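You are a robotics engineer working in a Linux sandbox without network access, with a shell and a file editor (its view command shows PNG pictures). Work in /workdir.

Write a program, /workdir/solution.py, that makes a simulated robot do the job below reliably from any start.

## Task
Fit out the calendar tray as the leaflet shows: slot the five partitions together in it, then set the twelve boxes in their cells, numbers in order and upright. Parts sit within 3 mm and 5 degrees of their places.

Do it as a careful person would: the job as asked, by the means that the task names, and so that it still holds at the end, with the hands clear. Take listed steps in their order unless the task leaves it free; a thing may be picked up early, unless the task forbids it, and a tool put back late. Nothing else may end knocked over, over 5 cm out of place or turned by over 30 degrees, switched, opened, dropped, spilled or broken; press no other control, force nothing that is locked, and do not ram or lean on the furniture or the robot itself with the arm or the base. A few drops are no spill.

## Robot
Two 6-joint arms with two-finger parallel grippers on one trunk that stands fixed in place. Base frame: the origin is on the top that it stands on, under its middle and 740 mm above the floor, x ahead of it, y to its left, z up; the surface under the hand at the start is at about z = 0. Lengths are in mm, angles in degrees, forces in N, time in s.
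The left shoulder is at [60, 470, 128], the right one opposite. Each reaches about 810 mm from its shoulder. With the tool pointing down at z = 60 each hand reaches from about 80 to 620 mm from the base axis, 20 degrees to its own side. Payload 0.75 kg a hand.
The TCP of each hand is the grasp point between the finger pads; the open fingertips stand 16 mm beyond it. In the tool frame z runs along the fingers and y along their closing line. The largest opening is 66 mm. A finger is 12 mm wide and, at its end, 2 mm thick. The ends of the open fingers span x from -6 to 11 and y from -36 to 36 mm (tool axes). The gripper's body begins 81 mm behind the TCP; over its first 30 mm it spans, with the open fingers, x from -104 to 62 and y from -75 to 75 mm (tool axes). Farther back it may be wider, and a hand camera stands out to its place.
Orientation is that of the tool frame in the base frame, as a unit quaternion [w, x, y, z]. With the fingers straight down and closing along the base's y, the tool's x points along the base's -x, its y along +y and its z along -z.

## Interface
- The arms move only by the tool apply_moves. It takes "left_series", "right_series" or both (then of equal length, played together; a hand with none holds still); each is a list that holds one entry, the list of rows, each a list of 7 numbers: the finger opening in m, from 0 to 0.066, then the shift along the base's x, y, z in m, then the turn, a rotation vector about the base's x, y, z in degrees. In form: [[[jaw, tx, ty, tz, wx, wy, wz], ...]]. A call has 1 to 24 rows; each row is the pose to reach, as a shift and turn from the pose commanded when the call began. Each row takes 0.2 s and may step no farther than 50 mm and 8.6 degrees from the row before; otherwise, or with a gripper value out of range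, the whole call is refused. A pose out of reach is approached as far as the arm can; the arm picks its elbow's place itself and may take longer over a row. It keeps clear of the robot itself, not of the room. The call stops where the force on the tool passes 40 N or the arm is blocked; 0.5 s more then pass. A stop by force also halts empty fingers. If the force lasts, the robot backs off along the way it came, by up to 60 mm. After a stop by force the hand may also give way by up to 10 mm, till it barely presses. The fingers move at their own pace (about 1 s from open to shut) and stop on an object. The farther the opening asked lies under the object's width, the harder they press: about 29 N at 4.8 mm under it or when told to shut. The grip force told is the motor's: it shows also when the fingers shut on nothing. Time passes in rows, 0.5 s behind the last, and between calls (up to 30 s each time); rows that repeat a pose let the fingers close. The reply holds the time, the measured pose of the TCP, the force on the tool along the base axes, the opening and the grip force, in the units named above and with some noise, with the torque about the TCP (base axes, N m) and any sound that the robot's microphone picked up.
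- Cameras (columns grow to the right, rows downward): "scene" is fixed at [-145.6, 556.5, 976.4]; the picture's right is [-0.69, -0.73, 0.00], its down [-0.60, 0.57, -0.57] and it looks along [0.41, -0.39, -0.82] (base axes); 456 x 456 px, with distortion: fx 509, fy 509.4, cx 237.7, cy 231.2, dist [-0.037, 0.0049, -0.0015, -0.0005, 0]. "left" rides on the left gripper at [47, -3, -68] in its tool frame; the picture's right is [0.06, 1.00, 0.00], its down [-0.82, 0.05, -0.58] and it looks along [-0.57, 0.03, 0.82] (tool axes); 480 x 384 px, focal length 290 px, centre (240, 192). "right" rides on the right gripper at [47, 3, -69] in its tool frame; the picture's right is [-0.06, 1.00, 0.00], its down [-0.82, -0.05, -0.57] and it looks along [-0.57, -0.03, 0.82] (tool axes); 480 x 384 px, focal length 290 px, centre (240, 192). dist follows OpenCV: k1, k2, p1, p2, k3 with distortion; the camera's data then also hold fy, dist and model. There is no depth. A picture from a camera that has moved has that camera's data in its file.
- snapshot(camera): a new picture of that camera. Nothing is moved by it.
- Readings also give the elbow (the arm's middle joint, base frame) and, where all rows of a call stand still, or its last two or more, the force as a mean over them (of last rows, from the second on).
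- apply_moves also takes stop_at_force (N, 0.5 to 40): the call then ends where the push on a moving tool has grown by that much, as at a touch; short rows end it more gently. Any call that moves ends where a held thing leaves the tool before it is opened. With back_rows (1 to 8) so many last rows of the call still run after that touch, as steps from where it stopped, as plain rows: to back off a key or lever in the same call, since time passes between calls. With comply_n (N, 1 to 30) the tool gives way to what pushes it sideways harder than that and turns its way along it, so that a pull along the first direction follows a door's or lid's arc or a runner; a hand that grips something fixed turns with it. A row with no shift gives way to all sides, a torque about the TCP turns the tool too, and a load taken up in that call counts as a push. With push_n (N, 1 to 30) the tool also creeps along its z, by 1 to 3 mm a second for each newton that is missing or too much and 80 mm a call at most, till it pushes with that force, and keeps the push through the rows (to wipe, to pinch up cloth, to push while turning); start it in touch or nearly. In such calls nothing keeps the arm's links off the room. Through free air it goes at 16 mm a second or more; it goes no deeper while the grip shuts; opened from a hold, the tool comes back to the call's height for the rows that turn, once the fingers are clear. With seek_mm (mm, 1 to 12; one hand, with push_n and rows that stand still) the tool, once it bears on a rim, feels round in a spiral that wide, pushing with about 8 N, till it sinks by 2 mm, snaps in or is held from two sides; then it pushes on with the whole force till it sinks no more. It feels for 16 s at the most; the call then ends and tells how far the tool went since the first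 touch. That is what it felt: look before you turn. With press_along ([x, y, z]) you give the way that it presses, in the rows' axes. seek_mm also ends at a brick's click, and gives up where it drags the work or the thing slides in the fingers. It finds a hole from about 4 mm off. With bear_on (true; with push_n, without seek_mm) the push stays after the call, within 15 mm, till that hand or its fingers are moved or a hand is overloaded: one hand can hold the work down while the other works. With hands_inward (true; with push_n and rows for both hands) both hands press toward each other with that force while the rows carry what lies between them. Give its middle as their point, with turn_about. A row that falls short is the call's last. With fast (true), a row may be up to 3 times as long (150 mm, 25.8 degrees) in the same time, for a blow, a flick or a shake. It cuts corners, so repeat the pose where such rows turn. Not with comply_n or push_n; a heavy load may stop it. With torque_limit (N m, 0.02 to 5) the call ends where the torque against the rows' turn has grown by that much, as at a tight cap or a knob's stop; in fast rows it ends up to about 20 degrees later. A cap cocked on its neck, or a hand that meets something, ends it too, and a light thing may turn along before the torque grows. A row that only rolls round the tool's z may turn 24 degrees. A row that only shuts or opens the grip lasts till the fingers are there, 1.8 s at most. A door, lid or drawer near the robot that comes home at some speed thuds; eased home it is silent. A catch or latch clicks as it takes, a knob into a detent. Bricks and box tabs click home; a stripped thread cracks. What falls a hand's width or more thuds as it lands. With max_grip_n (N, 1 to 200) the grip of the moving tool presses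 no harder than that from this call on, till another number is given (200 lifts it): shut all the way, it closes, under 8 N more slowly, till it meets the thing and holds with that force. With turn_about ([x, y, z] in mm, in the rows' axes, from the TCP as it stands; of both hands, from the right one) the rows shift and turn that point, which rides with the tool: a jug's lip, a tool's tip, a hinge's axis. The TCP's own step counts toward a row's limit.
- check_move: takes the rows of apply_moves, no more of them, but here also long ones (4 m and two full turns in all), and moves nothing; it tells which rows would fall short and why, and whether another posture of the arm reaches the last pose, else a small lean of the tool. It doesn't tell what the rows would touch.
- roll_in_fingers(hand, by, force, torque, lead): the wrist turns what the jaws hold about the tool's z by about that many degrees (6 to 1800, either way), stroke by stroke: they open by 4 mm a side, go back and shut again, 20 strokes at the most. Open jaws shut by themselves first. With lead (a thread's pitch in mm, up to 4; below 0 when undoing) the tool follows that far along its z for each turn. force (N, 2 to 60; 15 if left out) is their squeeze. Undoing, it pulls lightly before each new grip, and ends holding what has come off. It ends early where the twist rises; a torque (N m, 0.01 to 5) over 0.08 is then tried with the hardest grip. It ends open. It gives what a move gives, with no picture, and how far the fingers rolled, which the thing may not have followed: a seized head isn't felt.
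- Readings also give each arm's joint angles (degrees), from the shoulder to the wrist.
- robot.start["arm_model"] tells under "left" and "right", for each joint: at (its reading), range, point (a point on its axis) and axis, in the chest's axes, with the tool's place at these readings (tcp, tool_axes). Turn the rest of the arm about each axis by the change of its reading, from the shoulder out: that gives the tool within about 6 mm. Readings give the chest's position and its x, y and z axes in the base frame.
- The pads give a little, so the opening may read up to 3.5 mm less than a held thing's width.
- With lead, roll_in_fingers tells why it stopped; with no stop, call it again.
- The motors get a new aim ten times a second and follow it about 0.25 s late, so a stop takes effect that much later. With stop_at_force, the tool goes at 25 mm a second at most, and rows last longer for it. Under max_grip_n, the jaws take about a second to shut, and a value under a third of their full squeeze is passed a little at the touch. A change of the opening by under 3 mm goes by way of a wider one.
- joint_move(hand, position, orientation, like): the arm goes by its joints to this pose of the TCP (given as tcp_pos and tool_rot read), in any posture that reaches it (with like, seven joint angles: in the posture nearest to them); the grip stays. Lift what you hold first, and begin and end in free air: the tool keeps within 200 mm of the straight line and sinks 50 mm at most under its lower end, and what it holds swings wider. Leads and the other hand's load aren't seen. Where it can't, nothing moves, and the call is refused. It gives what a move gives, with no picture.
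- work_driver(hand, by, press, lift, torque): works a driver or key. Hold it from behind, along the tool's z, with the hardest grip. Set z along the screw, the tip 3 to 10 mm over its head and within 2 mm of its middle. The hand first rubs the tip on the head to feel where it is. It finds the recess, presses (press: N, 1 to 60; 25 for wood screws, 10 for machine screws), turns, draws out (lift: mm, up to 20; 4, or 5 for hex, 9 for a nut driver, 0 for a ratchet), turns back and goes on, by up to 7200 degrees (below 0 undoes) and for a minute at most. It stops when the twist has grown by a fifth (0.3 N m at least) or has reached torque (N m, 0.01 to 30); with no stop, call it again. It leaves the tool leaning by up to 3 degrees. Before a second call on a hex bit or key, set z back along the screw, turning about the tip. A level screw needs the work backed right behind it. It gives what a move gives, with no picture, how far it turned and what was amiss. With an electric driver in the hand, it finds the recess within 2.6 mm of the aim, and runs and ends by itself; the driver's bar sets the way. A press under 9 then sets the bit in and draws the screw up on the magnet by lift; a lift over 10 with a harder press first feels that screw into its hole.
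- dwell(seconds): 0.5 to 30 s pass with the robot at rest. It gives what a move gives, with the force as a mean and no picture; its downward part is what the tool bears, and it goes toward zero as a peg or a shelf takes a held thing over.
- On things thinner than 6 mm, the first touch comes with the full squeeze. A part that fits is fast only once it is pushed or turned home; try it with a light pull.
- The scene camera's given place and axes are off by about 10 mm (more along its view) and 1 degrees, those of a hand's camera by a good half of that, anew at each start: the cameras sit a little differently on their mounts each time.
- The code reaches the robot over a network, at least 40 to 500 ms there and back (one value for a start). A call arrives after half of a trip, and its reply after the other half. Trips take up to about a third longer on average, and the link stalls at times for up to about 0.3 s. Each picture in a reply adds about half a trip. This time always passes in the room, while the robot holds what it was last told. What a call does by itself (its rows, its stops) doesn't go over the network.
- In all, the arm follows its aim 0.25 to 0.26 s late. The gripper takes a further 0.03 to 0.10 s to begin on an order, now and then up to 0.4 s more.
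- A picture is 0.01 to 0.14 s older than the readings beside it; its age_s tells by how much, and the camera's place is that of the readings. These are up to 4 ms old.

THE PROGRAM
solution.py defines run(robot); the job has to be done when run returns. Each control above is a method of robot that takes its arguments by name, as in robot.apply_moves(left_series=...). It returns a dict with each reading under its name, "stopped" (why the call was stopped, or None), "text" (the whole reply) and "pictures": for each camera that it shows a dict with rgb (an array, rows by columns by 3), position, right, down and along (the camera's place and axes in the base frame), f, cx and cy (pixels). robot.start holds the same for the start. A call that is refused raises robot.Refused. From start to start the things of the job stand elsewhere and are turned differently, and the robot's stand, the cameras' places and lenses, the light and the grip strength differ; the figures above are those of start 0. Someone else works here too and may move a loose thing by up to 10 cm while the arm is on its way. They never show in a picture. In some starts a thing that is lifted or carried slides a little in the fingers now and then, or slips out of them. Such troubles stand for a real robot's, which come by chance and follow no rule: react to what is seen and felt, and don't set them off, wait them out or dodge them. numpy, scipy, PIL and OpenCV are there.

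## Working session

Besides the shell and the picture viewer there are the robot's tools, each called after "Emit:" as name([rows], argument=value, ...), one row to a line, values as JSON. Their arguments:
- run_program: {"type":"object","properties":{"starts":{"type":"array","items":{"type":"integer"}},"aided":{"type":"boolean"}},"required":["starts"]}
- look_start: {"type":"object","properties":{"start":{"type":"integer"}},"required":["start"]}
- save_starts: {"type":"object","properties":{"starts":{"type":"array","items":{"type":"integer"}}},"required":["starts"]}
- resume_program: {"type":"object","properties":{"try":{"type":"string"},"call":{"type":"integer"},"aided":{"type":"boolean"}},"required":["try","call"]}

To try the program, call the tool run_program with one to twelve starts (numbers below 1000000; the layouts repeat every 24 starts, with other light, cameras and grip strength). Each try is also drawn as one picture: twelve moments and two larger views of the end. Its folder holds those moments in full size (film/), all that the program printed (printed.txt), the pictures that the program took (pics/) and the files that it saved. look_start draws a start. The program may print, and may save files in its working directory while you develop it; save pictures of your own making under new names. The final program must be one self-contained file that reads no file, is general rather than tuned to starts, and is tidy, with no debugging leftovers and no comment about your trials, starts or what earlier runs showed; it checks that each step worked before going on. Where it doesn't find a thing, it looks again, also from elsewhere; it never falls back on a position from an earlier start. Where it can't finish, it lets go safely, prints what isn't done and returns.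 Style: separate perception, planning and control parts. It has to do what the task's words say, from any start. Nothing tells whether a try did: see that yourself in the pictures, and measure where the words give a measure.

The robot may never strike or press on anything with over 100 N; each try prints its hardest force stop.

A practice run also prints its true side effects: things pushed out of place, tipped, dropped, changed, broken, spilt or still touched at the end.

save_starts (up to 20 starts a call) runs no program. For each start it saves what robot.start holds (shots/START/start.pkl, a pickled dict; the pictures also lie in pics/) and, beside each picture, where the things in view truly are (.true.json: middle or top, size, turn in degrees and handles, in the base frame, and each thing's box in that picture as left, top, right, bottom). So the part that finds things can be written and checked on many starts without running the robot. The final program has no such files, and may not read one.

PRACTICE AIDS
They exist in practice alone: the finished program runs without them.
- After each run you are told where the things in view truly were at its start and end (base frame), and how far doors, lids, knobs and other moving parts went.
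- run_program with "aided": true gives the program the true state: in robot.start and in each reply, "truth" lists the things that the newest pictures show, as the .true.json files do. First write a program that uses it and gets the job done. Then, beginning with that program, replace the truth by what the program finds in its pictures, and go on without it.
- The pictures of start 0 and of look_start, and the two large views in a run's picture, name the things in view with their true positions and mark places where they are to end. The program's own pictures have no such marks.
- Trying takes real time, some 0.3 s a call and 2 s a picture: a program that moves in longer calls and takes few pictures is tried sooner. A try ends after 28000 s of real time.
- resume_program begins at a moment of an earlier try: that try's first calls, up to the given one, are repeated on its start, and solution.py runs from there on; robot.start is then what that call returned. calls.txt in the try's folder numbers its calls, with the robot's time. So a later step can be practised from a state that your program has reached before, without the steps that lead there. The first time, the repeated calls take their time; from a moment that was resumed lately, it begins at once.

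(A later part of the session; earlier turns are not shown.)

```bash
cd /workdir && python dev/ins.py 018 | grep -E ' (lpa|spa)' | head -80; echo; python dev/ins.py 019 | grep -E ' (lpa|spa)' | head -100
```

```text
t0 61 lpal |   0.4  0.1 43.5 r -0.2 -2.6 -0.0 |   0.2 -0.3 20.8 r  0.1 -0.4  0.0 lag  1.2 | z  0.6 F 14 |  
t0 89 lpal |   1.2  0.5 45.5 r  0.1 -2.6 -0.2 |   0.0  0.1 18.7 r -0.1 -0.1  0.1 lag -0.9 | z  1.2 F  4 |  
t0 122 spar |   0.5 -0.2 44.6 r  0.1 -3.7  0.1 |  -0.1 -0.0 22.8 r  0.3 -0.2  0.1 lag  3.2 | z  1.1 F  3 |  
t0 149 spal |   0.9 -1.9 46.9 r -0.3 -4.0 -0.3 |  -0.5 -0.5 20.9 r -0.3 -0.1 -0.0 lag  1.3 | z  1.4 F  3 |  
t0 182 spar |   0.2 -0.0 43.1 r -0.3 -3.5  0.1 |   0.2  0.1 22.1 r  0.0 -0.2  0.1 lag  2.5 | z  2.2 F  4 |  
t0 209 spal |   2.3 -1.0 46.9 r -0.4 -4.0  0.1 |   0.1 -0.5 21.2 r -0.2 -0.2 -0.1 lag  1.6 | z  3.0 F  3 |  
t0 240 spar |   0.2 -0.8 43.8 r -0.3 -3.6  0.1 |  -0.0  0.1 22.5 r  0.1 -0.2  0.1 lag  2.9 | z  2.0 F  4 |  
t1 62 lpal |   0.8  0.6 40.2 r -0.0 -2.1 -0.0 |   0.6  0.6 22.0 r  0.2 -0.3 -0.0 lag  2.4 | z  2.4 F  3 |  
t1 92 lpal |   0.9 -0.8 43.5 r -0.1 -2.8  0.0 |  -0.1 -0.0 19.2 r  0.2 -0.0 -0.1 lag -0.4 | z -0.1 F  4 |  
t1 123 spar |   1.0 -0.1 40.3 r -0.1 -3.5  0.1 |  -0.2  0.2 21.1 r  0.2 -0.1  0.1 lag  1.5 | z  0.7 F  3 |  
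t1 153 spar |   1.4 -0.2 45.2 r -0.1 -3.9  0.2 |  -1.0  0.9 19.1 r  0.0  0.1  0.1 lag -0.5 | z -0.1 F 10 |  
t1 183 spar |   0.7  0.4 45.6 r -0.0 -3.7  0.1 |   0.1  0.1 19.5 r  0.1 -0.2  0.3 lag -0.1 | z -0.3 F  7 |  
10 63 lpal |  -0.0 -2.1 34.5 r -0.6 -1.9  0.0 |   0.5  1.1 25.6 r  0.1 -0.8  0.3 lag  5.9 | z  7.6 F  7 |  
10 105 lpal |   2.1  0.9 43.9 r -0.0 -3.1  0.1 |  -0.2 -0.2 22.0 r  0.1 -0.2 -0.1 lag  2.4 | z  0.1 F  4 |  
10 136 spar |   1.9 -1.2 44.7 r  0.0 -3.9 -0.0 |  -0.3  0.8 21.1 r  0.1  0.0  0.1 lag  1.4 | z  0.2 F  3 |  
10 168 spar |   0.4  0.1 43.9 r -0.2 -3.5 -0.1 |   0.5  0.2 20.9 r  0.2 -0.2 -0.1 lag  1.2 | z  0.5 F  9 |  
10 199 spar |   1.1  0.8 44.6 r  0.1 -3.7  0.1 |  -0.8  0.1 19.7 r  0.2 -0.3  0.3 lag  0.1 | z -0.2 F  8 |  
11 63 lpal |  -0.1  0.3 41.2 r  0.0 -2.2 -0.0 |  -0.4 -0.8 17.3 r -0.1 -0.3  0.4 lag -2.3 | z -0.3 F 13 |  
11 645 spar |   2.2 -1.0 45.1 r -0.2 -3.8  0.1 |  -0.2  0.7 19.3 r  0.1 -0.2  0.1 lag -0.3 | z -0.3 F  5 |  
11 674 spar |   1.0  0.5 44.5 r  0.1 -3.8  0.1 |   0.5 -0.2 20.1 r -0.1 -0.3  0.1 lag  0.5 | z -0.4 F  6 |  
11 703 spar |   0.8 -0.0 44.2 r  0.0 -3.6  0.3 |  -0.4  1.4 29.2 r  0.4 -0.9  0.6 lag  9.5 |  |  
11 713 spar |  -1.3  0.4 45.3 r -0.0  3.5  0.3 |   1.3  0.7 26.6 r  0.6 -0.0 -0.5 lag  7.0 |  |  
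11 724 spar |   0.4  0.8 45.3 r -0.1 -3.7  0.1 |   0.7 -0.7 19.8 r -0.1 -0.2 -0.1 lag  0.2 | z -0.4 F  7 |  
12 63 lpal |   0.1  1.0 38.7 r  0.0 -2.3  0.1 |   1.0 -0.2 25.7 r  0.1 -0.6  0.1 lag  6.1 | z  3.9 F  2 |  
12 95 lpal |  -0.8  0.9 38.3 r -0.4 -2.0  0.3 |   0.7  1.2 24.5 r  0.5 -0.6 -0.1 lag  4.9 | z  5.8 F  4 |  
12 135 spar |   1.4 -0.2 44.9 r  0.1 -3.6 -0.0 |   0.3  0.3 21.4 r -0.1 -0.3  0.0 lag  1.8 | z -0.3 F  5 |  
12 166 spar |  -0.3  1.1 45.2 r -0.1 -3.8  0.0 |   0.6  0.4 21.3 r  0.1 -0.2  0.1 lag  1.7 | z  1.1 F  2 |  
12 197 spar |   0.7  0.9 43.9 r  0.1 -3.8 -0.1 |   0.9  0.2 19.6 r  0.1  0.0  0.1 lag -0.0 | z  0.4 F  5 |  
t2 62 lpal |   0.2 -1.1 38.5 r -0.1 -2.1  0.0 |   0.3  1.0 23.4 r  0.1 -0.5 -0.1 lag  3.8 | z  4.0 F  2 |  
t2 91 lpal |   0.5 -0.3 44.2 r  0.1 -2.8 -0.0 |  -0.9  0.2 20.3 r  0.0 -0.1  0.1 lag  0.7 | z  0.3 F  5 |  
t2 123 spar |   1.2 -0.1 44.9 r  0.0 -3.7 -0.1 |   0.5  0.6 19.6 r  0.2 -0.2  0.0 lag -0.0 | z -0.3 F  9 |  
t2 155 spar |  -0.1  0.4 43.8 r  0.2 -3.7  0.1 |   0.1  0.5 21.5 r  0.0 -0.1 -0.0 lag  1.9 | z -0.6 F  5 |  
t2 183 spar |   0.4 -0.1 44.7 r -0.1 -3.9  0.0 |   0.9  0.0 21.1 r -0.2  0.0 -0.2 lag  1.5 | z -0.2 F  5 |  
t3 64 lpal |   0.2 -0.2 43.6 r -0.2 -2.4 -0.2 |   0.3  1.1 19.1 r  0.2 -0.1  0.2 lag -0.5 | z -0.1 F  4 |  
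t3 94 lpal |   1.6  0.1 45.1 r -0.0 -2.5 -0.2 |  -0.4  0.8 19.0 r  0.1 -0.3  0.2 lag -0.6 | z  0.8 F 10 |  
t3 126 spar |   1.8 -0.8 46.6 r -0.1 -3.8 -0.2 |  -0.5  0.6 20.7 r -0.1 -0.4  0.0 lag  1.0 | z  0.1 F  6 |  
t3 152 spal |   1.4  0.9 45.6 r -0.4 -3.7  0.0 |   0.6 -0.5 20.6 r -0.0 -0.5 -0.0 lag  0.9 | z  0.6 F  6 |  
t3 185 spar |   2.0  0.2 44.7 r  0.1 -3.7  0.0 |  -0.1  0.2 22.3 r -0.0 -0.4  0.1 lag  2.6 | z  1.2 F  3 |  
t3 215 spal |   0.2  0.0 45.8 r -0.3  3.5  0.2 |   0.3 -0.3 21.5 r -0.2 -0.1  0.1 lag  1.9 | z  0.2 F  4 |  
t3 245 spar |   0.9  0.6 45.4 r  0.1 -3.7  0.1 |   0.3  0.0 19.9 r -0.3 -0.2  0.1 lag  0.3 | z -0.4 F  5 |  
t5 64 lpal |   1.6 -1.3 44.9 r -0.1 -2.9 -0.1 |   0.1  1.3 18.9 r  0.2  0.1  0.1 lag -0.7 | z -0.4 F  4 |  
t5 115 lpal |   0.5 -1.0 44.1 r  0.3 -2.5  0.0 |  -0.1  0.2 20.6 r -0.2 -0.0 -0.1 lag  1.1 | z  0.3 F 10 |  
t5 147 spar |   1.2 -0.3 44.8 r -0.0 -3.5 -0.1 |  -0.5  0.7 21.1 r  0.1 -0.4  0.2 lag  1.5 | z  1.1 F  2 |  
t5 178 spal |  -0.8 -0.4 45.0 r -0.3  3.5 -0.1 |  -0.5  0.1 25.4 r -0.4 -0.4  0.1 lag  5.8 | z  6.5 F 14 |  
t6 62 lpal |   1.8 -0.0 46.4 r  0.1 -2.8  0.1 |   0.1  0.2 20.9 r  0.1 -0.3  0.1 lag  1.3 | z  0.4 F  2 |  
t6 92 lpal |   1.4  0.3 46.1 r -0.1 -2.6 -0.0 |   0.6  0.1 21.9 r  0.1 -0.4  0.1 lag  2.3 | z  1.8 F  4 |  
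t6 125 spar |   0.5 -0.2 42.2 r -0.2 -3.6 -0.1 |   0.2 -0.1 20.5 r -0.1 -0.2  0.2 lag  0.8 | z  0.2 F  2 |  
t6 158 spar |   1.6 -1.2 44.0 r -0.2 -3.9  0.1 |  -0.4  0.1 19.1 r  0.1 -0.1 -0.1 lag -0.5 | z  0.0 F  5 |  
t6 186 spar |   0.5 -0.1 44.5 r -0.0 -3.8  0.1 |   1.6 -0.1 19.4 r  0.1 -0.1  0.0 lag -0.2 | z  0.7 F  6 |  
t7 63 lpal |   1.5  0.3 44.7 r -0.2 -2.6  0.4 |  -0.3  1.2 19.4 r  0.4 -0.3  0.0 lag -0.2 | z  0.0 F  3 |  
t7 95 lpal |   1.7 -0.1 45.5 r  0.0 -2.7 -0.2 |  -0.5 -0.2 20.4 r  0.2  0.1 -0.0 lag  0.8 | z  0.5 F  3 |  
t7 128 spar |   0.3 -0.3 45.9 r -0.1 -3.5 -0.2 |  -0.4  0.8 22.1 r  0.3 -0.3  0.2 lag  2.4 | z  0.6 F  2 |  
t7 156 spal |   0.7 -0.9 48.2 r -0.5 -3.8  0.1 |   0.7  0.5 20.2 r  0.1  0.0 -0.0 lag  0.6 | z -0.1 F  3 |  
t7 188 spar |   2.0  0.6 41.2 r  0.1 -3.5  0.0 |  -0.3 -0.5 20.6 r  0.1 -0.4  0.1 lag  0.9 | z  1.6 F  3 |  
t7 220 spar |   0.4  0.2 44.2 r -0.3 -3.5  0.1 |   0.2  0.7 19.5 r  0.2 -0.3  0.1 lag -0.2 | z -0.0 F  5 |  
t8 62 lpal |  -0.4 -0.4 36.4 r -0.3 -2.0 -0.1 |   2.1  1.1 29.5 r  0.4 -1.3  0.1 lag 10.0 |  |  
t8 74 lpal |   0.7  0.1 44.7 r -0.0 -2.8  0.1 |  -0.1  0.9 26.7 r  0.1 -0.5  0.1 lag  7.1 |  |  
t8 84 lpal |   1.3  0.8 46.5 r -0.0 -2.6 -0.1 |  -0.4  0.4 24.2 r -0.0 -0.3  0.0 lag  4.6 | z  0.4 F  4 |  
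t8 113 lpal |   0.0 -0.3 40.6 r -0.1 -2.4  0.3 |   1.3 -0.2 22.4 r  0.1 -0.3 -0.2 lag  2.8 | z  0.8 F  2 |  
t8 145 spar |   1.0 -0.0 43.4 r -0.3 -3.8  0.2 |   0.1  1.1 19.3 r  0.1 -0.3  0.1 lag -0.3 | z -0.1 F  8 |  
t8 175 spar |   1.2 -0.5 42.8 r -0.1 -3.5 -0.0 |   0.1  0.6 21.4 r  0.3 -0.4  0.1 lag  1.7 | z  0.5 F  2 |  
t8 206 spar |   0.3  0.2 45.2 r -0.0 -3.8 -0.2 |   0.3  0.7 20.1 r  0.1 -0.1  0.2 lag  0.5 | z  0.7 F  6 |  
t9 63 lpal |   0.9  0.5 43.3 r  0.0 -2.5 -0.0 |   0.5  0.8 21.6 r  0.3  0.0 -0.0 lag  2.0 | z  0.3 F  5 |  
t9 93 lpal |   0.2  0.6 44.9 r  0.1 -2.5 -0.2 |   0.3 -0.3 20.1 r  0.0 -0.1  0.0 lag  0.6 | z -0.1 F  8 |  
t9 125 spar |   1.8  0.0 45.5 r  0.2 -3.6  0.0 |   0.8  0.9 20.6 r  0.0 -0.3  0.1 lag  0.9 | z -0.5 F  8 |  
t9 152 spal |   0.9 -0.0 46.5 r -0.2 -3.7  0.1 |   0.5 -0.9 21.7 r -0.2  0.1 -0.3 lag  2.1 | z  0.6 F  3 |  
t9 184 spar |   0.1 -0.3 44.5 r  0.1 -3.6  0.3 |   0.6  0.6 20.0 r  0.0 -0.3 -0.1 lag  0.3 | z -0.5 F  5 |  
t9 211 spal |   1.1  0.6 46.6 r -0.3 -3.6  0.1 |  -0.2 -0.5 20.6 r -0.2 -0.2 -0.2 lag  1.0 | z  0.1 F  3 |  
t9 242 spar |   0.2 -0.4 43.6 r -0.2 -3.5  0.3 |   0.6  0.5 20.4 r  0.1 -0.0 -0.2 lag  0.8 | z -0.7 F  5 |  

13 63 lpal |   0.2 -1.3 43.0 r -0.3 -2.3  0.0 |   0.8  1.1 22.2 r -0.0 -0.3  0.0 lag  2.5 | z  0.8 F  4 |  
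13 93 lpal |   1.3 -0.6 44.8 r  0.0 -2.4 -0.0 |  -0.3 -0.2 23.7 r  0.1 -0.1 -0.1 lag  4.1 | z 14.7 F 23 |  
13 105 lpal |   1.6 -0.7 44.2 r -0.1 -2.7 -0.0 |  -0.1  1.3 26.0 r  0.1 -0.4  0.2 lag  6.4 |  |  
14 63 lpal |   2.4 -1.5 43.2 r  0.1 -2.8  0.1 |   0.5 -0.3 18.4 r -0.3 -0.1  0.1 lag -1.2 | z -0.3 F  9 |  
14 99 lpal |   0.8 -1.7 44.1 r -0.1 -2.6 -0.2 |  -0.0 -0.4 18.5 r -0.2 -0.4  0.1 lag -1.1 | z  0.4 F  5 |  
14 131 spar |   1.2  0.2 41.0 r  0.1 -3.7 -0.2 |   0.3 -0.2 21.7 r  0.1 -0.4 -0.0 lag  2.1 | z -0.7 F  6 |  
14 163 spar |   0.1 -0.7 44.3 r -0.1 -3.5 -0.0 |   0.7  0.5 20.1 r  0.2 -0.1  0.1 lag  0.5 | z -0.9 F  5 |  
14 195 spar |   1.9  0.2 42.8 r -0.3 -3.9 -0.0 |   0.4 -0.0 20.4 r  0.1 -0.1  0.1 lag  0.8 | z -0.3 F  4 |  
15 62 lpal |   0.1 -0.7 44.9 r  0.1 -2.4 -0.2 |   1.5  1.8 24.2 r  0.1 -0.7  0.4 lag  4.7 | z 14.6 F 26 |  
15 74 lpal |  -1.4  0.8 44.5 r -0.2  2.6  0.6 |   1.5  0.2 28.3 r  0.5 -0.8 -0.4 lag  8.9 |  |  
15 84 lpal |   0.8  1.5 45.0 r  0.3 -2.5  0.3 |   1.2  1.1 22.4 r  0.2 -0.5  0.2 lag  2.9 | z 13.8 F 24 |  
15 96 lpal |  -0.5 -0.3 44.3 r -0.2  2.6  0.0 |   0.8 -0.9 20.4 r -0.0 -0.1 -0.1 lag  0.8 | z -1.0 F  8 |  
15 133 lpal |   0.8  0.9 44.4 r  0.2 -2.5  0.3 |   0.3  1.8 30.3 r  0.6 -0.4  0.2 lag 10.8 |  |  
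15 143 lpal |  -0.7  0.1 44.9 r  0.1  2.4 -0.1 |   0.7 -0.8 19.7 r -0.2  0.3 -0.1 lag  0.0 | z -0.1 F  5 |  
15 174 spar |   2.4 -0.5 44.5 r -0.2 -3.9 -0.2 |  -1.0  0.6 20.3 r  0.2 -0.2  0.1 lag  0.7 | z -0.3 F  8 |  
15 201 spal |   1.1 -0.8 46.7 r -0.1 -4.0  0.1 |  -0.8 -1.5 23.9 r -0.3 -0.4 -0.4 lag  4.3 |  |  
15 318 spar |   0.1 -0.0 17.1 r  0.3  0.1  0.1 |  -0.3 -0.2  6.6 r  0.1  0.1 -0.0 lag  0.6 | z -0.6 F -2 |  
15 372 spar |  -0.7 -0.5 16.4 r -0.0 -0.1 -0.3 |  -0.4 -0.3  6.8 r -0.1 -0.2 -0.1 lag  0.7 | z -0.1 F -2 |  
15 427 spar |  -0.4 -0.6 17.3 r -0.0 -0.2 -0.1 |  -0.9 -0.3  6.4 r -0.0 -0.1 -0.3 lag  0.4 | z -1.7 F -1 |  
15 869 lpal | -264.5102.1 39.1 r  0.4 -0.3  0.2 | -264.5102.1 32.4 r  0.4 -0.3  0.3 lag  1.8 | z 20.6 F  2 |  
15 923 lpal |  -0.8  0.7 15.8 r  0.0 -0.0  0.2 |  -0.7 -0.1  8.0 r  0.0 -0.1  0.1 lag  2.0 | z  8.5 F  2 |  
16 65 lpal |   0.8  0.4 44.5 r  0.1 -2.4  0.3 |   0.9  0.7 20.7 r  0.1 -0.5  0.2 lag  1.1 | z -0.0 F  7 |  
16 93 lpal |   0.9  0.2 44.1 r  0.1 -2.5 -0.1 |   0.4 -0.4 20.6 r -0.1 -0.1  0.1 lag  1.0 | z  0.3 F  6 |  
16 126 spar |   0.9 -0.6 44.2 r -0.1 -3.7 -0.3 |  -0.4  0.6 20.1 r -0.0 -0.1 -0.0 lag  0.5 | z  4.6 F 12 |  
16 152 spal |   0.9 -0.1 45.4 r -0.1 -3.4  0.1 |  -0.5 -0.2 19.8 r -0.1 -0.2 -0.3 lag  0.2 | z -0.1 F  6 |  
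16 184 spar |   1.1 -0.1 45.0 r  0.0 -3.9 -0.0 |   0.6  0.1 19.9 r  0.1 -0.2 -0.0 lag  0.3 | z -0.4 F  8 |  
16 215 spar |   1.1 -0.2 44.5 r  0.1 -3.9 -0.2 |   0.4  0.0 19.4 r -0.1 -0.4  0.1 lag -0.2 | z -0.4 F  7 |  
17 62 lpal |   0.7 -0.4 44.6 r -0.1 -2.7  0.0 |   0.9 -0.1 20.4 r -0.0  0.1  0.0 lag  0.8 | z  0.3 F  4 |  
17 90 lpal |   0.5  0.2 44.2 r  0.1 -2.6 -0.1 |  -0.7  1.2 27.4 r -0.0  0.1  0.5 lag  7.8 |  |  
17 100 lpal |  -0.2  1.5 46.1 r  0.2  2.8  0.0 |   1.4  0.1 28.1 r  0.2 -0.5 -0.3 lag  8.5 |  |  
17 110 lpal |   1.4 -0.9 44.0 r -0.0 -2.7  0.1 |   0.5 -0.8 23.1 r  0.1 -0.4 -0.1 lag  3.5 | z  0.7 F  4 |  
17 143 spar |   0.5 -0.3 43.8 r -0.2 -3.5 -0.3 |   0.6  0.5 21.2 r  0.2 -0.3  0.0 lag  1.6 | z  0.6 F  2 |  
17 169 spal |   1.4  0.3 45.2 r -0.0 -3.8  0.3 |  -0.8  0.7 20.6 r  0.3  0.3 -0.1 lag  1.1 | z  0.8 F  8 |  
17 204 spar |   0.5 -0.9 42.6 r -0.4 -3.6 -0.3 |  -0.0  0.4 20.7 r  0.2 -0.4 -0.1 lag  1.1 | z -0.1 F  2 |  
17 230 spal |   2.0  0.8 45.4 r -0.0 -3.9  0.1 |  -0.7  0.6 25.2 r  0.1 -0.2 -0.2 lag  5.5 | z  1.5 F  8 |  
17 263 spar |   1.1 -1.0 44.1 r -0.3 -3.8 -0.4 |   0.1  0.4 20.2 r  0.1 -0.1 -0.0 lag  0.6 | z -0.4 F  5 |  
18 64 lpal |   0.6  0.1 45.3 r  0.1 -3.0 -0.2 |   0.5 -0.5 26.0 r  0.3 -0.6 -0.3 lag  6.3 | z 15.6 F 22 |  
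18 76 lpal |   1.2  0.7 41.0 r -0.1 -2.5  0.2 |   0.1  0.4 24.6 r  0.2 -0.5  0.0 lag  5.0 |  |  
19 65 lpal |   0.7  0.7 43.8 r -0.0 -2.5  0.1 |  -0.9  0.7 19.6 r  0.4 -0.1 -0.1 lag  0.0 | z  0.2 F  7 |  
19 94 lpal |   0.0 -1.0 43.6 r  0.0 -2.5 -0.2 |   0.3  0.4 19.8 r -0.3 -0.2  0.3 lag  0.2 | z  4.9 F  9 |  
19 127 spar |   1.7  0.4 44.9 r -0.0 -3.8 -0.2 |  -0.8 -0.3 18.4 r -0.3 -0.0  0.1 lag -1.2 | z -0.5 F  5 |  
19 159 spar |   0.4 -0.2 43.9 r  0.3 -3.6 -0.1 |   0.6  0.2 19.6 r -0.3 -0.0  0.1 lag -0.0 | z -0.1 F  6 |  
19 187 spar |   0.8 -0.3 44.4 r  0.0 -3.7  0.1 |  -0.5  0.1 18.6 r -0.1  0.2  0.0 lag -1.0 | z  0.2 F  6 |  
20 64 lpal |   1.6  0.0 45.0 r -0.1 -2.4  0.2 |  -1.0  0.4 18.4 r  0.2 -0.1  0.1 lag -1.2 | z  0.2 F  8 |  
20 95 lpal |   1.8 -0.8 46.1 r -0.2 -2.6  0.1 |   0.1  1.1 23.2 r  0.1 -0.5  0.4 lag  3.7 | z 16.0 F 25 |  
20 107 lpal |  -1.6  1.0 45.1 r  0.1  2.9  0.3 |   2.8  1.0 22.6 r  0.1 -0.6  0.1 lag  3.1 | z 15.0 F 22 |  
20 119 lpal |   0.8  0.6 45.1 r  0.1 -2.8  0.1 |  -0.3  0.3 22.8 r -0.0 -0.1  0.1 lag  3.2 | z  2.9 F  6 |  
20 152 spar |   1.4 -0.8 45.8 r  0.4 -4.0  0.0 |   0.6  1.2 20.3 r  0.2  0.0  0.1 lag  0.7 | z -0.3 F  3 |  
20 179 spal |   0.6 -1.2 45.2 r -0.2 -3.5  0.0 |  -1.5 -0.3 24.4 r -0.4 -0.4 -0.5 lag  4.8 |  |  
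20 300 spar |   0.7  1.3 17.0 r  0.1  0.1  0.0 |   0.8  0.5  6.3 r  0.1  0.0  0.0 lag  0.3 | z -1.1 F -1 |  
20 357 spar |   1.3  0.5 16.5 r  0.2  0.2  0.3 |   1.4 -0.6  6.9 r  0.0  0.1  0.2 lag  0.9 | z -0.5 F -2 |  
20 413 spar |  -0.3 -1.0 16.8 r  0.2 -0.1  0.1 |  -0.2 -0.6  6.3 r -0.2  0.0 -0.1 lag  0.3 | z -1.4 F -2 |  
20 479 lpal | -255.2124.1 40.3 r  0.5 -0.4 -0.6 | -254.8124.8 34.9 r  0.5 -0.4 -0.7 lag  3.1 | z 21.3 F  3 |  
20 600 lpal |  -0.7 -0.2 15.8 r -0.0  0.1  0.2 |  -1.2 -0.4  8.6 r -0.5  0.4 -0.2 lag  2.7 | z  0.0 F -2 |  
20 654 lpal |  -0.7 -0.3 15.5 r  0.1 -0.2 -0.3 |  -1.8  0.3  6.3 r  0.0  0.3 -0.1 lag  0.4 | z -0.2 F -1 |  
20 708 lpal |  -2.0 -0.1 15.5 r  0.1  0.3 -0.3 |  -0.8 -0.2  5.5 r  0.2  0.2  0.2 lag -0.5 | z  0.9 F  0 |  
20 779 lpal |  -3.6 -0.4 16.2 r  0.0  0.2  0.1 |  -0.9  1.1  5.8 r  0.0  0.1  0.1 lag -0.2 | z -0.8 F -1 |  
20 832 lpal |  -3.2  0.2 15.5 r  0.2  0.0 -0.2 |  -1.8 -0.1  6.2 r  0.1 -0.0  0.2 lag  0.4 | z -1.4 F -1 |  
20 885 lpal |  -3.2 -0.6 16.1 r -0.1  0.2 -0.2 |  -0.5  1.2  5.3 r  0.2 -0.0 -0.1 lag -0.7 | z -1.6 F -1 |  
20 938 lpal |  -2.4  0.0 14.4 r  0.2  0.4  0.1 |  -0.9 -0.5  6.2 r -0.2  0.1 -0.0 lag  0.3 | z -0.7 F -1 |  
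21 62 lpal |  -0.3  0.9 44.3 r  0.3 -2.4  0.2 |   1.0  1.1 20.8 r  0.1  0.0 -0.1 lag  1.2 | z -0.1 F  4 |  
21 90 lpal |   0.4  0.2 43.8 r -0.2 -2.5 -0.1 |   1.1  1.0 21.5 r  0.1 -0.2  0.1 lag  1.9 | z -0.3 F  2 |  
21 123 spar |   1.8  0.1 45.7 r  0.1 -4.0 -0.1 |  -0.3  0.7 20.9 r  0.2 -0.2  0.0 lag  1.3 | z  0.3 F  5 |  
21 149 spal |   2.1  0.3 45.5 r  0.0 -3.8  0.0 |   0.8 -0.6 20.7 r -0.1 -0.2 -0.0 lag  1.1 | z  0.1 F  2 |  
21 183 spar |   1.6  0.9 42.9 r  0.1 -3.8  0.0 |   0.1  0.9 20.9 r  0.1 -0.3  0.0 lag  1.2 | z -0.6 F  6 |  
21 209 spal |   1.1 -0.7 45.3 r -0.1 -3.7  0.2 |   0.8 -1.3 21.3 r -0.2 -0.3 -0.1 lag  1.7 | z  0.1 F  3 |  
21 240 spar |   0.8  0.7 43.4 r  0.1 -3.8 -0.3 |  -0.3  0.6 21.4 r  0.1 -0.3  0.1 lag  1.8 | z  1.2 F  3 |  
22 64 lpal |  -1.1 -0.1 42.9 r -0.2 -2.1 -0.2 |   1.2  0.9 22.2 r  0.1 -0.4 -0.1 lag  2.6 | z -0.1 F  4 |  
22 93 lpal |   1.3 -1.4 45.5 r  0.0 -2.6  0.2 |   1.0  0.2 21.4 r  0.1 -0.1  0.0 lag  1.8 | z  3.6 F  6 |  
22 125 spar |   0.8  0.4 43.4 r  0.2 -3.5 -0.3 |  -1.3 -0.6 20.4 r  0.1 -0.0  0.0 lag  0.8 | z -0.2 F  4 |  
22 156 spar |   0.2 -2.6 43.4 r -0.0 -3.7 -0.1 |   0.8  0.4 19.6 r -0.1 -0.3  0.1 lag -0.1 | z  0.1 F  2 |  
22 187 spar |   1.1  0.8 45.2 r  0.0 -3.6 -0.1 |  -0.7  0.1 18.5 r  0.1 -0.2 -0.2 lag -1.2 | z -0.1 F  3 |  
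23 63 lpal |   0.4  1.3 45.1 r  0.1 -2.5  0.0 |  -0.1  0.2 19.4 r -0.0 -0.0 -0.1 lag -0.2 | z -0.4 F  8 |  
23 93 lpal |   0.8 -0.2 44.5 r -0.1 -2.5 -0.2 |  -0.1  0.4 20.1 r  0.0 -0.3  0.2 lag  0.5 | z -0.2 F  5 |  
23 127 spar |   0.9 -0.9 43.8 r -0.4 -3.7 -0.1 |   0.6  0.4 19.4 r -0.1 -0.3  0.0 lag -0.3 | z -0.2 F  5 |  
23 159 spar |   1.7  0.0 44.4 r  0.2 -3.8  0.0 |   0.2  0.2 19.0 r -0.1 -0.1  0.1 lag -0.6 | z -0.6 F  6 |  
23 191 spar |   0.9  0.3 44.1 r  0.1 -3.8 -0.2 |  -0.1 -0.2 19.8 r  0.1 -0.2  0.1 lag  0.2 | z -0.7 F  5 |  
t4 62 lpal |   2.4 -1.3 43.4 r  0.1 -2.8  0.0 |   0.4  0.4 21.0 r  0.1 -0.2  0.0 lag  1.4 | z -0.5 F  5 |  
t4 90 lpal |  -0.5  0.3 44.6 r -0.1 -2.5 -0.2 |   0.8  0.6 21.1 r  0.0 -0.6  0.0 lag  1.4 | z -0.0 F  8 |  
t4 122 spar |   1.0 -0.0 44.4 r -0.1 -3.5 -0.1 |   0.1 -0.4 19.5 r -0.0 -0.3  0.2 lag -0.2 | z -0.3 F  8 |  
t4 149 spal |   0.8  0.4 44.5 r -0.0 -3.6  0.0 |  -0.8  0.6 20.8 r  0.0 -0.0 -0.1 lag  1.2 | z  1.0 F  5 |  
t4 181 spar |  -0.0 -0.4 44.1 r -0.2 -3.7 -0.2 |  -0.2  0.4 19.5 r  0.1 -0.0 -0.0 lag -0.1 | z -0.1 F  5 |  
t4 214 spar |   0.4  0.1 45.4 r  0.2 -3.6 -0.1 |   0.2 -0.1 18.2 r -0.2 -0.0 -0.1 lag -1.4 | z -0.5 F  8 |  
```

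```bash
cd /workdir && sed -n '/== \[1[89][0-9]\]/,$p' runs/019_start15/dev.txt | head -40 | cut -c1-230; ls runs/019_start15/*.png | head -20; echo; grep -n -A45 '== \[1[67][0-9]\]' runs/019_start20/dev.txt | cut -c1-230| head -40
```

```text
== [184] short partition left from [320.9   12.27] 0 to [320.57 130.27] seat grip [-3.77  0.   23.7 ] lean 5
   [186] r at [ 253.6 -350.3  242. ] miss [-1.54  1.38  2.35 -0.33  0.34  0.13] F [4 3 3] 18.3
   [187] l at [317.    4.5  97. ] miss [-1.14 -0.13 -1.52 -0.47  0.07  0.1 ] F [ 1 -1  3] 66.1
  [188] refine short partition True [-0.    0.21 -0.   -0.    0.    0.03]
   [189] l at [317.2   4.1  73.8] miss [-1.01 -0.87 -0.41 -0.25  0.08 -0.2 ] F [0 0 2] 18.3
   [190] l at [318.5   6.1  63.9] miss [ 0.25  1.06  0.68 -0.26  0.1   0.07] F [ 0 -1  3] 18.3
   [191] l at [318.9   6.2  47.8] miss [ 0.59  1.08 -0.45 -0.16  0.12 -0.03] F [ 0 -1  2] 18.3
   [192] l at [319.    6.1  35.7] miss [ 0.61  0.9   1.43 -0.29  0.14 -0.  ] F [ 0 -1  3] 18.3
   [193] l at [319.7   6.1  34.1] miss [ 1.31  0.9  -0.17 -0.17 -0.09  0.01] F [ 0 -2 -1] 2.3
   [194] l at [319.9   5.9  44.6] miss [ 0.25 -0.14  0.52 -0.21 -0.25  0.06] F [ 0  0 -3] 2.3
   [195] l at [320.2   6.   71.1] miss [ 0.67  0.11  1.06 -0.2  -0.27  0.34] F [ 1 -2 -3] 2.3
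   [196] l at [318.1 123.3 104.1] miss [ 0.1  -0.56 -6.62  0.48  0.47  0.17] F [ 1 -3  2] 2.3 rel [ 0.73 -0.36 70.39  0.49 -3.24  0.14]
   [198] r at [396.4  15.9 176.5] miss [ 1.36  0.14 -1.09 -0.38 -0.23 -0.04] F [11 10  2] 65.9
   [199] l at [318.9 124.1  97.7] miss [ 0.85  0.14 -0.68  0.03 -0.12 -0.04] F [ 1 -2  2] 2.3 rel [ 1.73  0.13 63.93  0.03 -3.81 -0.05]
  [201] follow 3 [  1.    94.38   0.99  78.9    0.9   75.24   0.95 214.21] slid [-1.64  0.82 -0.31  0.17  0.46  0.05] rel [ 1.14 -0.09 63.67  0.27 -3.14 -0.11]
   [202] l at [320.3 124.7  92.1] miss [ 0.98  1.11  3.41 -0.12 -0.32  0.23] F [0 0 2] 2.3 rel [ 1.98  1.06 58.02 -0.12 -4.03  0.24]
   [203] l at [319.5 122.9  80.8] miss [ 0.13 -0.78  2.08 -0.12 -0.31  0.04] F [ 0 -1  3] 2.3 rel [ 1.14 -0.84 46.68 -0.13 -4.02  0.05]
   [204] l at [319.8 122.3  58.4] miss [-1.01 -1.37  4.31 -0.28 -0.37 -0.39] F [-7  5  6] 2.2 rel [-0.8  -1.48 23.88 -0.28 -0.37 -0.38]
   [205] l at [320.  122.   56.3] miss [-0.89 -1.76 11.78 -0.98 -0.38 -0.48] F [-7  6 21] 2.2 rel [-0.76 -2.13 21.62 -0.97 -0.34 -0.46]
  [207] follow 3 [  0.98  92.93   0.98 136.34   0.84  51.5    0.91 192.89] slid [ 0.7   0.33  0.37  1.05 -6.12 -0.83] rel [ 0.39 -2.12 22.35 -0.2  -7.   -1.15]
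  [207] INSERT FAILED it has caught on an edge
   [208] l at [320.  121.3  61.7] miss [-0.77  0.38 -4.67  0.32  0.42 -0.13] F [ 0 -1 -6] 2.2 rel [-0.59 -1.6  27.71  0.11 -6.56 -1.31]
   [209] l at [319.7 121.2 100.5] miss [-0.78  0.6  -3.52  0.05  0.34 -0.12] F [ 0  0 -6] 2.2 rel [-0.58 -1.5  66.54 -0.16 -6.64 -1.29]
   [210] l at [324.2 123.9  95.4] miss [-0.7   1.68 -3.15  0.02  0.29 -0.16] F [ 0 -1  1] 2.2 rel [-1.71  1.7  61.47  0.03  4.01 -0.17]
  [212] follow 3 [  0.75  91.3    0.02  82.34   0.54  75.28   0.18 209.62] slid [ 4.69  0.17 -0.9   0.97 -0.56  0.98] rel [ 3.04 -0.25 59.82  1.1   3.55  0.65]
  [212] follow 7.5 [  0.76  89.63   0.04  87.13   0.54  75.26   0.17 208.75] slid [ 4.9   0.17 -1.12  0.99 -0.56  0.98] rel [ 3.08 -0.3  59.79  1.15  3.55  0.66]
  [212] INSERT FAILED it can't be made out in the hand
   [213] l at [325.6 122.7 103.7] miss [ 0.49 -0.17 -0.7   0.02  0.01 -0.02] F [ 1 -1 -6] 2.2 rel [ 0.11  0.19 69.41  0.26  3.96 -0.28]
   [214] l at [321.8 123.3  97.1] miss [-0.58  0.33 -1.91  0.25  0.1  -0.23] F [1 0 1] 2.2 rel [ 0.23  0.44 62.74  0.24 -3.59 -0.24]
  [216] follow 3 [  0.87  98.86   0.01  80.64   0.52  75.76   0.15 199.8 ] slid [1.68 0.18 0.46 0.79 0.1  0.88] rel [ 4.17 -0.06 63.28  1.08 -3.71  0.77]
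  [216] follow 7.5 [  0.86  99.99   0.02  79.76   0.54  74.94   0.16 198.83] slid [1.39 0.17 0.42 0.79 0.01 0.89] rel [ 4.52 -0.4  63.25  0.92 -3.78  0.67]
  [216] INSERT FAILED it can't be made out in the hand
   [217] l at [323.6 121.2 104.2] miss [ 0.75 -1.18 -0.15  0.03  0.03  0.05] F [ 1  0 -6] 2.2 rel [ 2.07 -1.62 69.85  0.26 -3.6  -0.18]
   [218] l at [325.7 122.4  99.4] miss [ 1.11 -0.27  0.45  0.13  0.16  0.02] F [1 0 0] 2.2 rel [ 0.21 -0.21 65.08  0.14  3.85  0.04]
  [220] follow 3 [  0.73  97.48   0.01  79.78   0.6   77.43   0.15 200.84] slid [ 2.29  0.18  0.41  0.8  -0.3   0.95] rel [ 4.25 -1.46 64.51  0.92  3.41  0.87]
  [220] follow 7.5 [  0.73  97.15   0.01  79.76   0.62  78.28   0.15 202.2 ] slid [ 2.01  0.15 -0.19  0.84 -0.34  0.95] rel [ 4.18 -1.42 63.94  0.92  3.37  0.85]
  [220] INSERT FAILED it can't be made out in the hand
   [221] l at [327.1 121.5 102.8] miss [ 0.12 -0.06 -1.63 -0.07  0.08  0.22] F [ 0 -1 -6] 2.2 rel [ 1.6  -1.16 68.45  0.03  3.84  0.18]
   [222] l at [321.9 123.5  99.5] miss [-0.48  0.53  0.49 -0.09 -0.02 -0.12] F [ 0 -1  1] 2.2 rel [ 0.36  0.49 65.07 -0.1  -3.7  -0.12]
  [224] follow 3 [  0.89  99.1    0.03  79.73   0.5   68.17   0.18 201.23] slid [ 1.69  0.17  0.37  0.79 -0.06  0.88] rel [ 4.8  -0.41 65.3   0.64 -3.98  0.8 ]
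runs/019_start15/1009recognise.png
runs/019_start15/1011recognise.png
runs/019_start15/1037recognise.png
runs/019_start15/1040recognise.png
runs/019_start15/117recognise.png
runs/019_start15/212follow3.png
runs/019_start15/212follow7.5.png
runs/019_start15/216follow3.png
runs/019_start15/216follow7.5.png
runs/019_start15/220follow3.png
runs/019_start15/220follow7.5.png
runs/019_start15/224follow3.png
runs/019_start15/224follow7.5.png
runs/019_start15/228follow3.png
runs/019_start15/228follow7.5.png
runs/019_start15/236follow3.png
runs/019_start15/236follow7.5.png
runs/019_start15/240follow3.png
runs/019_start15/240follow7.5.png
runs/019_start15/244follow3.png

143:== [162] short partition left from [272.32  21.33] 0 to [272.03  80.33] seat grip [-3.77  0.   23.7 ] lean 5
144-   [164] r at [ 256.1 -353.   243.9] miss [-0.03  0.59  3.03 -0.12  0.15  0.17] F [4 3 3] 18.3
145-   [165] l at [267.7  16.   98.4] miss [-0.28  0.73  0.2  -0.65 -0.33 -0.08] F [ 1 -2  2] 65.9
146-  [166] refine short partition True [ 0.49 -0.65 -0.07  0.01 -0.   -0.01]
147-   [167] l at [268.6  13.5  73.3] miss [-0.04 -1.16 -0.48 -0.21 -0.21 -0.26] F [ 1 -1  2] 18.4
148-   [168] l at [268.9  14.2  62.9] miss [ 0.19 -0.48  0.12 -0.23 -0.31  0.04] F [ 1 -2  3] 18.4
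149-   [169] l at [269.2  14.3  48.5] miss [ 0.38 -0.41  0.71 -0.23 -0.29 -0.02] F [ 1 -3  3] 18.4
150-   [170] l at [268.9  15.2  34.9] miss [-0.03  0.47  1.09 -0.24 -0.28 -0.07] F [ 1 -2  2] 18.4
151-   [171] l at [268.9  15.5  34.8] miss [-0.03  0.77  0.99 -0.24 -0.16 -0.07] F [-1  1  0] 2.1
152-   [172] l at [268.9  15.7  44.4] miss [ 0.08  0.22 -0.39  0.01  0.1  -0.08] F [-1  1 -4] 2.1
153-   [173] l at [268.8  15.   71.2] miss [ 0.17 -0.43  0.42  0.02  0.08  0.13] F [ 0  2 -5] 2.1
154-   [174] l at [267.   75.  103.4] miss [ 0.36 -0.15 -8.16  0.64  0.46  0.05] F [ 2 -5  3] 2.1 rel [ 0.95  0.14 68.84  0.64 -3.24  0.02]
155-   [176] r at [350.6 -33.1 181.7] miss [ 0.82  1.19  0.01 -0.33 -0.53 -0.21] F [2 2 3] 65.4
156-   [177] l at [268.1  76.2 102.2] miss [ 1.37  1.03  3.03 -0.08 -0.2   0.19] F [ 1 -1  3] 2.1 rel [ 2.32  1.   67.65 -0.08 -3.9   0.2 ]
157-  [179] follow 3 [  0.99 120.46   1.    68.4    0.82  56.89   0.91 235.05] slid [ 0.39  0.64 -0.06 -0.35 -0.03  0.02] rel [ 1.8   1.49 67.24 -0.34 -3.79  0.18]
158-   [180] l at [266.   74.1  90.6] miss [-0.69  0.49  1.22 -0.19  0.05  0.17] F [ 1 -2  3] 2.1 rel [ 0.13  0.43 55.79 -0.19 -3.65  0.17]
159-   [181] l at [266.6  72.5  80. ] miss [-0.16 -1.12  0.61 -0.19  0.17  0.01] F [ 1 -1  2] 2.1 rel [ 0.58 -1.19 45.16 -0.18 -3.52  0.02]
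160-   [182] l at [266.2  73.4  59.7] miss [-1.79 -0.07  4.8  -0.37 -0.44 -0.53] F [-6  9  6] 2.1 rel [-1.54 -0.28 24.4  -0.38 -0.43 -0.53]
161-   [183] l at [267.   72.8  56.8] miss [-1.07 -0.69 11.49 -0.73 -0.42 -0.46] F [-3  5 19] 2.1 rel [-0.81 -1.04 21.45 -0.73 -0.41 -0.44]
162-  [185] follow 3 [  0.98  98.47   0.96 120.39   0.95  52.67   0.9  208.21] slid [ 1.93 -0.11  1.42  0.01 -6.86 -0.74] rel [ 0.97 -2.21 23.06 -0.82 -6.96 -1.2 ]
163-  [185] INSERT FAILED it has caught on an edge
164-   [186] l at [266.4  72.8  63.1] miss [-0.12  1.12 -3.82  0.18  0.13 -0.44] F [ 1  0 -7] 2.1 rel [ 0.77 -1.06 29.23 -0.67 -6.8  -1.67]
165-   [187] l at [266.1  73.2 101.5] miss [-0.11  1.55 -2.91  0.31  0.21 -0.06] F [-1  1 -7] 2.1 rel [ 0.77 -0.53 67.67 -0.52 -6.75 -1.29]
166-   [188] l at [268.7  74.4  97.5] miss [-0.79  1.34 -1.88 -0.02  0.12 -0.12] F [ 1 -1  2] 2.1 rel [-1.69  1.34 62.71 -0.01  3.82 -0.13]
167-  [190] follow 3 [  0.83 103.41   0.    64.34   0.65  69.97   0.08 228.5 ] slid [ 1.79 -0.01  2.67  0.21 -0.28  0.82] rel [-1.32 -0.63 64.06  0.52  3.77  0.65]
168-  [190] follow 7.5 [  0.82 101.08   0.    64.29   0.68  69.05   0.08 228.72] slid [ 1.76 -0.05  2.29  0.16 -0.36  0.82] rel [-1.4  -0.14 63.82  0.52  3.74  0.57]
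169-  [190] INSERT FAILED it can't be made out in the hand
170-   [191] l at [269.   73.5 103.6] miss [ 0.82  0.25 -0.95  0.19 -0.08 -0.05] F [-1  0 -6] 2.1 rel [-1.45  0.28 68.91  0.47  3.85 -0.12]
171-   [192] l at [267.3  74.5  96.4] miss [-0.46  0.85 -2.34  0.43  0.    0.08] F [ 1 -1  0] 2.1 rel [ 0.4   1.04 62.31  0.43 -3.71  0.06]
172-  [194] follow 3 [  0.76 105.63   0.03  69.52   0.63  68.01   0.06 224.78] slid [-1.7  -0.13  2.33  0.09 -0.07  0.82] rel [-0.22 -0.57 63.42  0.43 -3.69  0.76]
173-  [194] follow 7.5 [  0.76 105.55   0.05  69.52   0.64  66.28   0.06 223.07] slid [-1.9  -0.15  2.44  0.11 -0.07  0.79] rel [-0.42 -0.55 63.47  0.48 -3.67  0.74]
174-  [194] INSERT FAILED it can't be made out in the hand
175-   [195] l at [267.4  73.7 103. ] miss [ 0.76  0.34 -1.35  0.25  0.05  0.02] F [ 0  1 -7] 2.1 rel [ 0.46  0.35 68.93  0.67 -3.49  0.09]
176-   [196] l at [269.6  72.1 100.5] miss [-0.01 -1.32  1.16  0.1  -0.17 -0.26] F [ 0 -2  0] 2.1 rel [-0.75 -1.29 65.79  0.11  3.53 -0.25]
177-  [198] follow 3 [  0.77 106.18   0.    69.86   0.67  68.49   0.07 230.75] slid [ 0.45 -0.02  2.09  0.23 -0.41  0.85] rel [-0.51 -2.76 67.07  0.36  3.49  0.51]
178-  [198] follow 7.5 [  0.77 107.65   0.    69.88   0.67  69.46   0.07 231.01] slid [ 0.49 -0.01  2.19  0.25 -0.4   0.86] rel [-0.47 -2.77 67.14  0.36  3.49  0.52]
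179-  [198] INSERT FAILED it can't be made out in the hand
180-   [199] l at [270.   71.  105.9] miss [ 1.1  -0.22  1.36 -0.05 -0.   -0.09] F [ 1 -1 -5] 2.1 rel [-0.4  -2.34 71.2   0.23  3.74 -0.34]
181-   [200] l at [268.2  74.5  97.8] miss [ 0.44  0.85 -0.94  0.09  0.01  0.07] F [1 0 0] 2.1 rel [ 1.27  0.89 63.67  0.09 -3.69  0.07]
182-  [202] follow 3 [  0.76 103.81   0.03  70.55   0.62  64.55   0.15 229.37] slid [ 3.51  0.07  2.34  0.35 -0.55  0.8 ] rel [ 5.17 -0.18 64.91  0.51 -4.08  0.73]
```

View /workdir/runs/019_start15/212follow3.png

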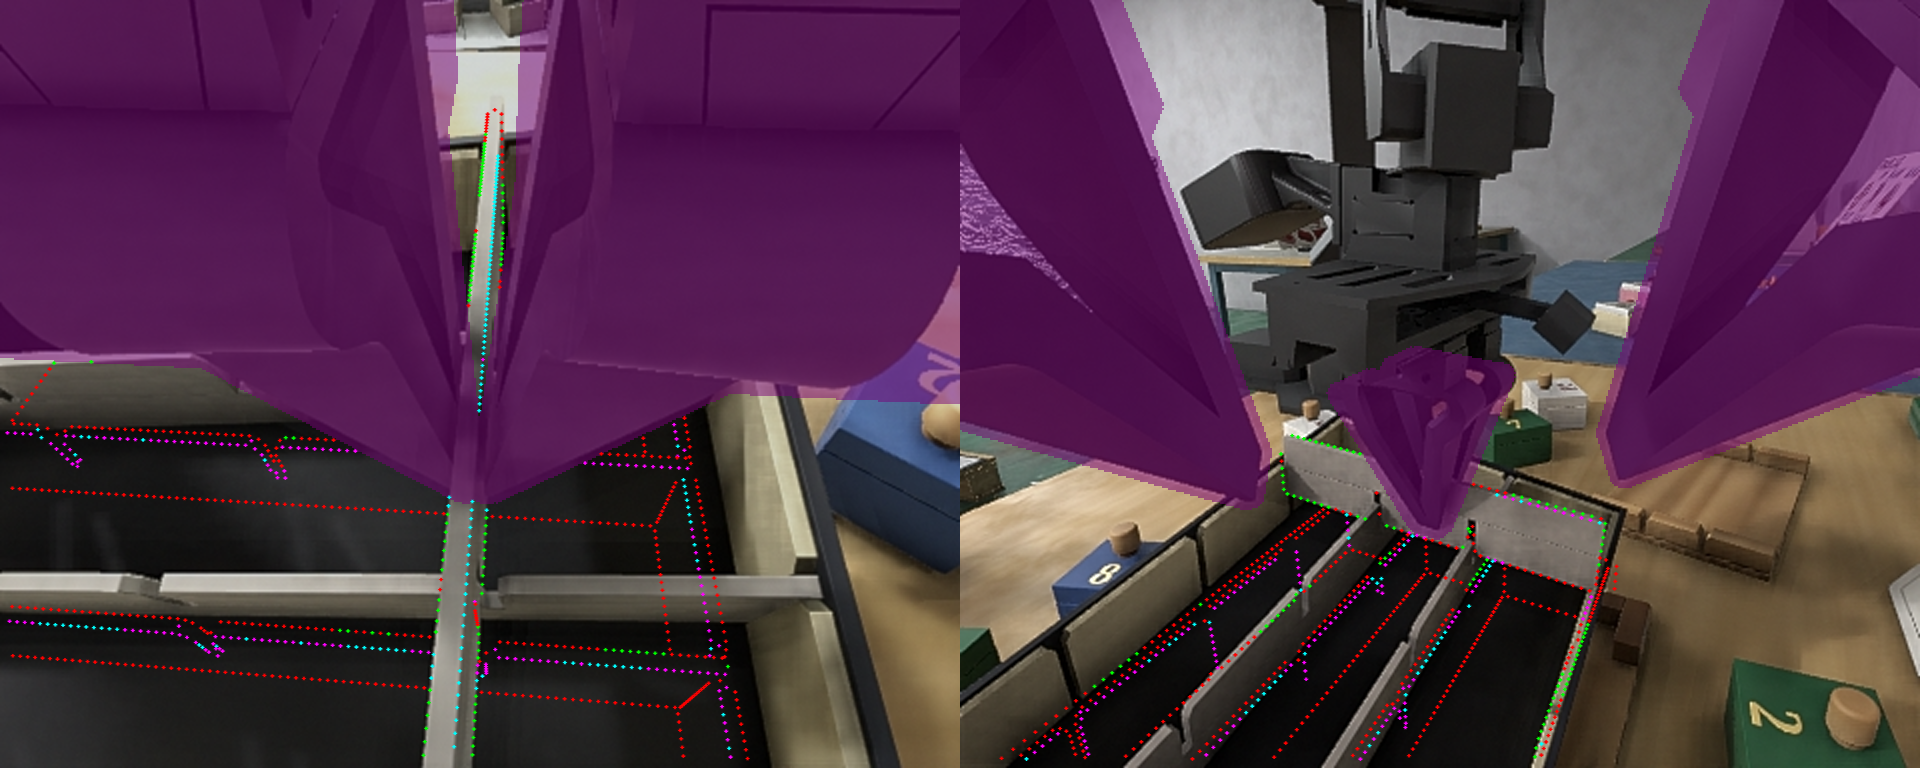

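```bash
cd /workdir && for r in 018_* 019_*; do :; done; grep -h -B4 'caught on an edge' runs/018_start*/dev.txt runs/019_start*/dev.txt | grep -v TROUBLE | cut -c1-200 | grep -E 'follow 3|FAILED' | grep -v FAILED | sed -e 's/follow 3 \[[^]]*\]//' | head -40; echo; grep -n -B6 -A3 'no free way' runs/019_start14/dev.txt | cut -c1-200 | head -60
```

```text
  [708]  slid [-0.23 -0.32  0.47 -1.08 -0.45  0.62] rel [-0.44  1.81 29.19 -0.61 -1.44  1.27]
  [719]  slid [-2.16 -0.1   0.56 -0.74  5.99 -0.58] rel [-0.32  1.46 24.41  0.07  5.16 -0.95]
  [579]  slid [ 5.12 -2.63  1.27 -3.61 -6.83  0.11] rel [ 4.81  0.92 31.21 -2.05 -7.36  0.1 ]
  [67]  slid [ 0.23  0.07  0.2  -0.05 -0.55  0.03] rel [ 1.77  0.77 29.32  0.13 -1.62  0.07]
  [79]  slid [-0.08  0.21 -0.53 -0.08 -0.77  0.16] rel [ 0.18  1.04 25.9  -0.13 -1.02  0.14]
  [100]  slid [ 2.36 -0.15  0.56 -0.51 -8.44 -0.01] rel [ 2.84  0.29 15.31  0.14 -8.51 -0.14]
  [111]  slid [ 1.77 -0.08  0.2  -0.35 -5.83 -0.06] rel [ 1.59  0.76 17.71 -0.09 -6.    0.19]
  [69]  slid [ 2.26 -0.18  0.55 -0.61 -8.17  0.68] rel [ 3.42  2.53 15.66 -0.05 -8.99  0.95]
  [79]  slid [-0.53  0.02 -0.2   0.    2.42 -0.19] rel [ 0.57  1.75 27.97  0.53  1.62 -0.57]
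  [91]  slid [ 1.81 -0.07  1.15 -0.34 -7.88  0.66] rel [ 3.32  2.04 15.72  0.28 -8.9   0.78]
  [138]  slid [-0.17 -0.3   0.19 -0.96  0.21 -0.47] rel [ 1.14  2.53 30.85 -0.3  -0.17 -0.4 ]
  [207]  slid [ 0.7   0.33  0.37  1.05 -6.12 -0.83] rel [ 0.39 -2.12 22.35 -0.2  -7.   -1.15]
  [95]  slid [ 0.5  -0.05  0.05 -0.66 -2.26  0.39] rel [-0.38  2.19 27.32 -0.72 -2.19  0.98]
  [105]  slid [-0.37  0.05 -0.21  0.14  2.28 -0.58] rel [ 0.84  1.6  28.14  0.32  1.86 -0.71]
  [71]  slid [ 2.11 -0.16  0.68 -0.52 -7.78 -0.43] rel [ 3.4  -1.11 16.35 -0.35 -8.58 -0.67]
  [102]  slid [ 2.36  0.32  0.16  0.29 -7.98  0.61] rel [ 3.29  1.82 16.04  0.86 -8.66  0.65]
  [114]  slid [ 2.03  0.1   0.48  0.01 -7.39  0.38] rel [ 2.99  1.12 15.49  0.3  -8.52  0.26]
  [185]  slid [ 1.93 -0.11  1.42  0.01 -6.86 -0.74] rel [ 0.97 -2.21 23.06 -0.82 -6.96 -1.2 ]

64-   [67] l at [305.1 -20.9  47.3] miss [ 0.57 -0.56 -0.67  0.02  0.18  0.06] F [ 2 -2  3] 2.3 rel [ 0.54  0.49  9.32 -0.17  0.02  0.06]
65-   [68] l at [304.4 -19.7  37.7] miss [-0.13  0.56  0.72  0.02  0.18  0.21] F [ 2 -4  9] 2.3 rel [-0.58 -0.2  -0.3  -0.18  0.02  0.21]
66-   [69] l at [303.8 -20.2  38.9] miss [-0.6  -0.5   1.2  -0.09  0.24 -0.09] F [ 1 -2  0] 18.4 rel [-0.06 -0.92  0.9  -0.42 -0.07  0.12]
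67-   [70] l at [304.1 -21.4  50.5] miss [ 0.3  -1.13  1.61  0.24  0.08 -0.08] F [ 1  1 -4] 18.4
68-   [71] l at [303.9 -21.1  74.7] miss [ 0.08 -0.64 -0.17 -0.16  0.16  0.11] F [ 0  1 -5] 18.4
69-  [73] seated long partition 2 [  0.99 126.97   0.94 260.91   0.98  90.9    0.9  235.96] rel [-0.63  0.06  0.02  0.1   0.1   0.06] sits True
70:[73] TROUBLE long partition there is no free way
71:[73] TROUBLE long partition there is no free way
72:[73] TROUBLE long partition there is no free way
73:[73] TROUBLE long partition there is no free way
74-== [73] INSPECT
75-   [74] l at [247.3 352.6 239.2] miss [ 1.31 -0.29 -0.18  0.3   0.09  0.32] F [ 4 -3  5] 18.4
76-   [75] r at [ 249.5 -350.6  241. ] miss [ 0.79 -1.21  0.34  0.04  0.03 -0.01] F [3 3 3] 66.1
```

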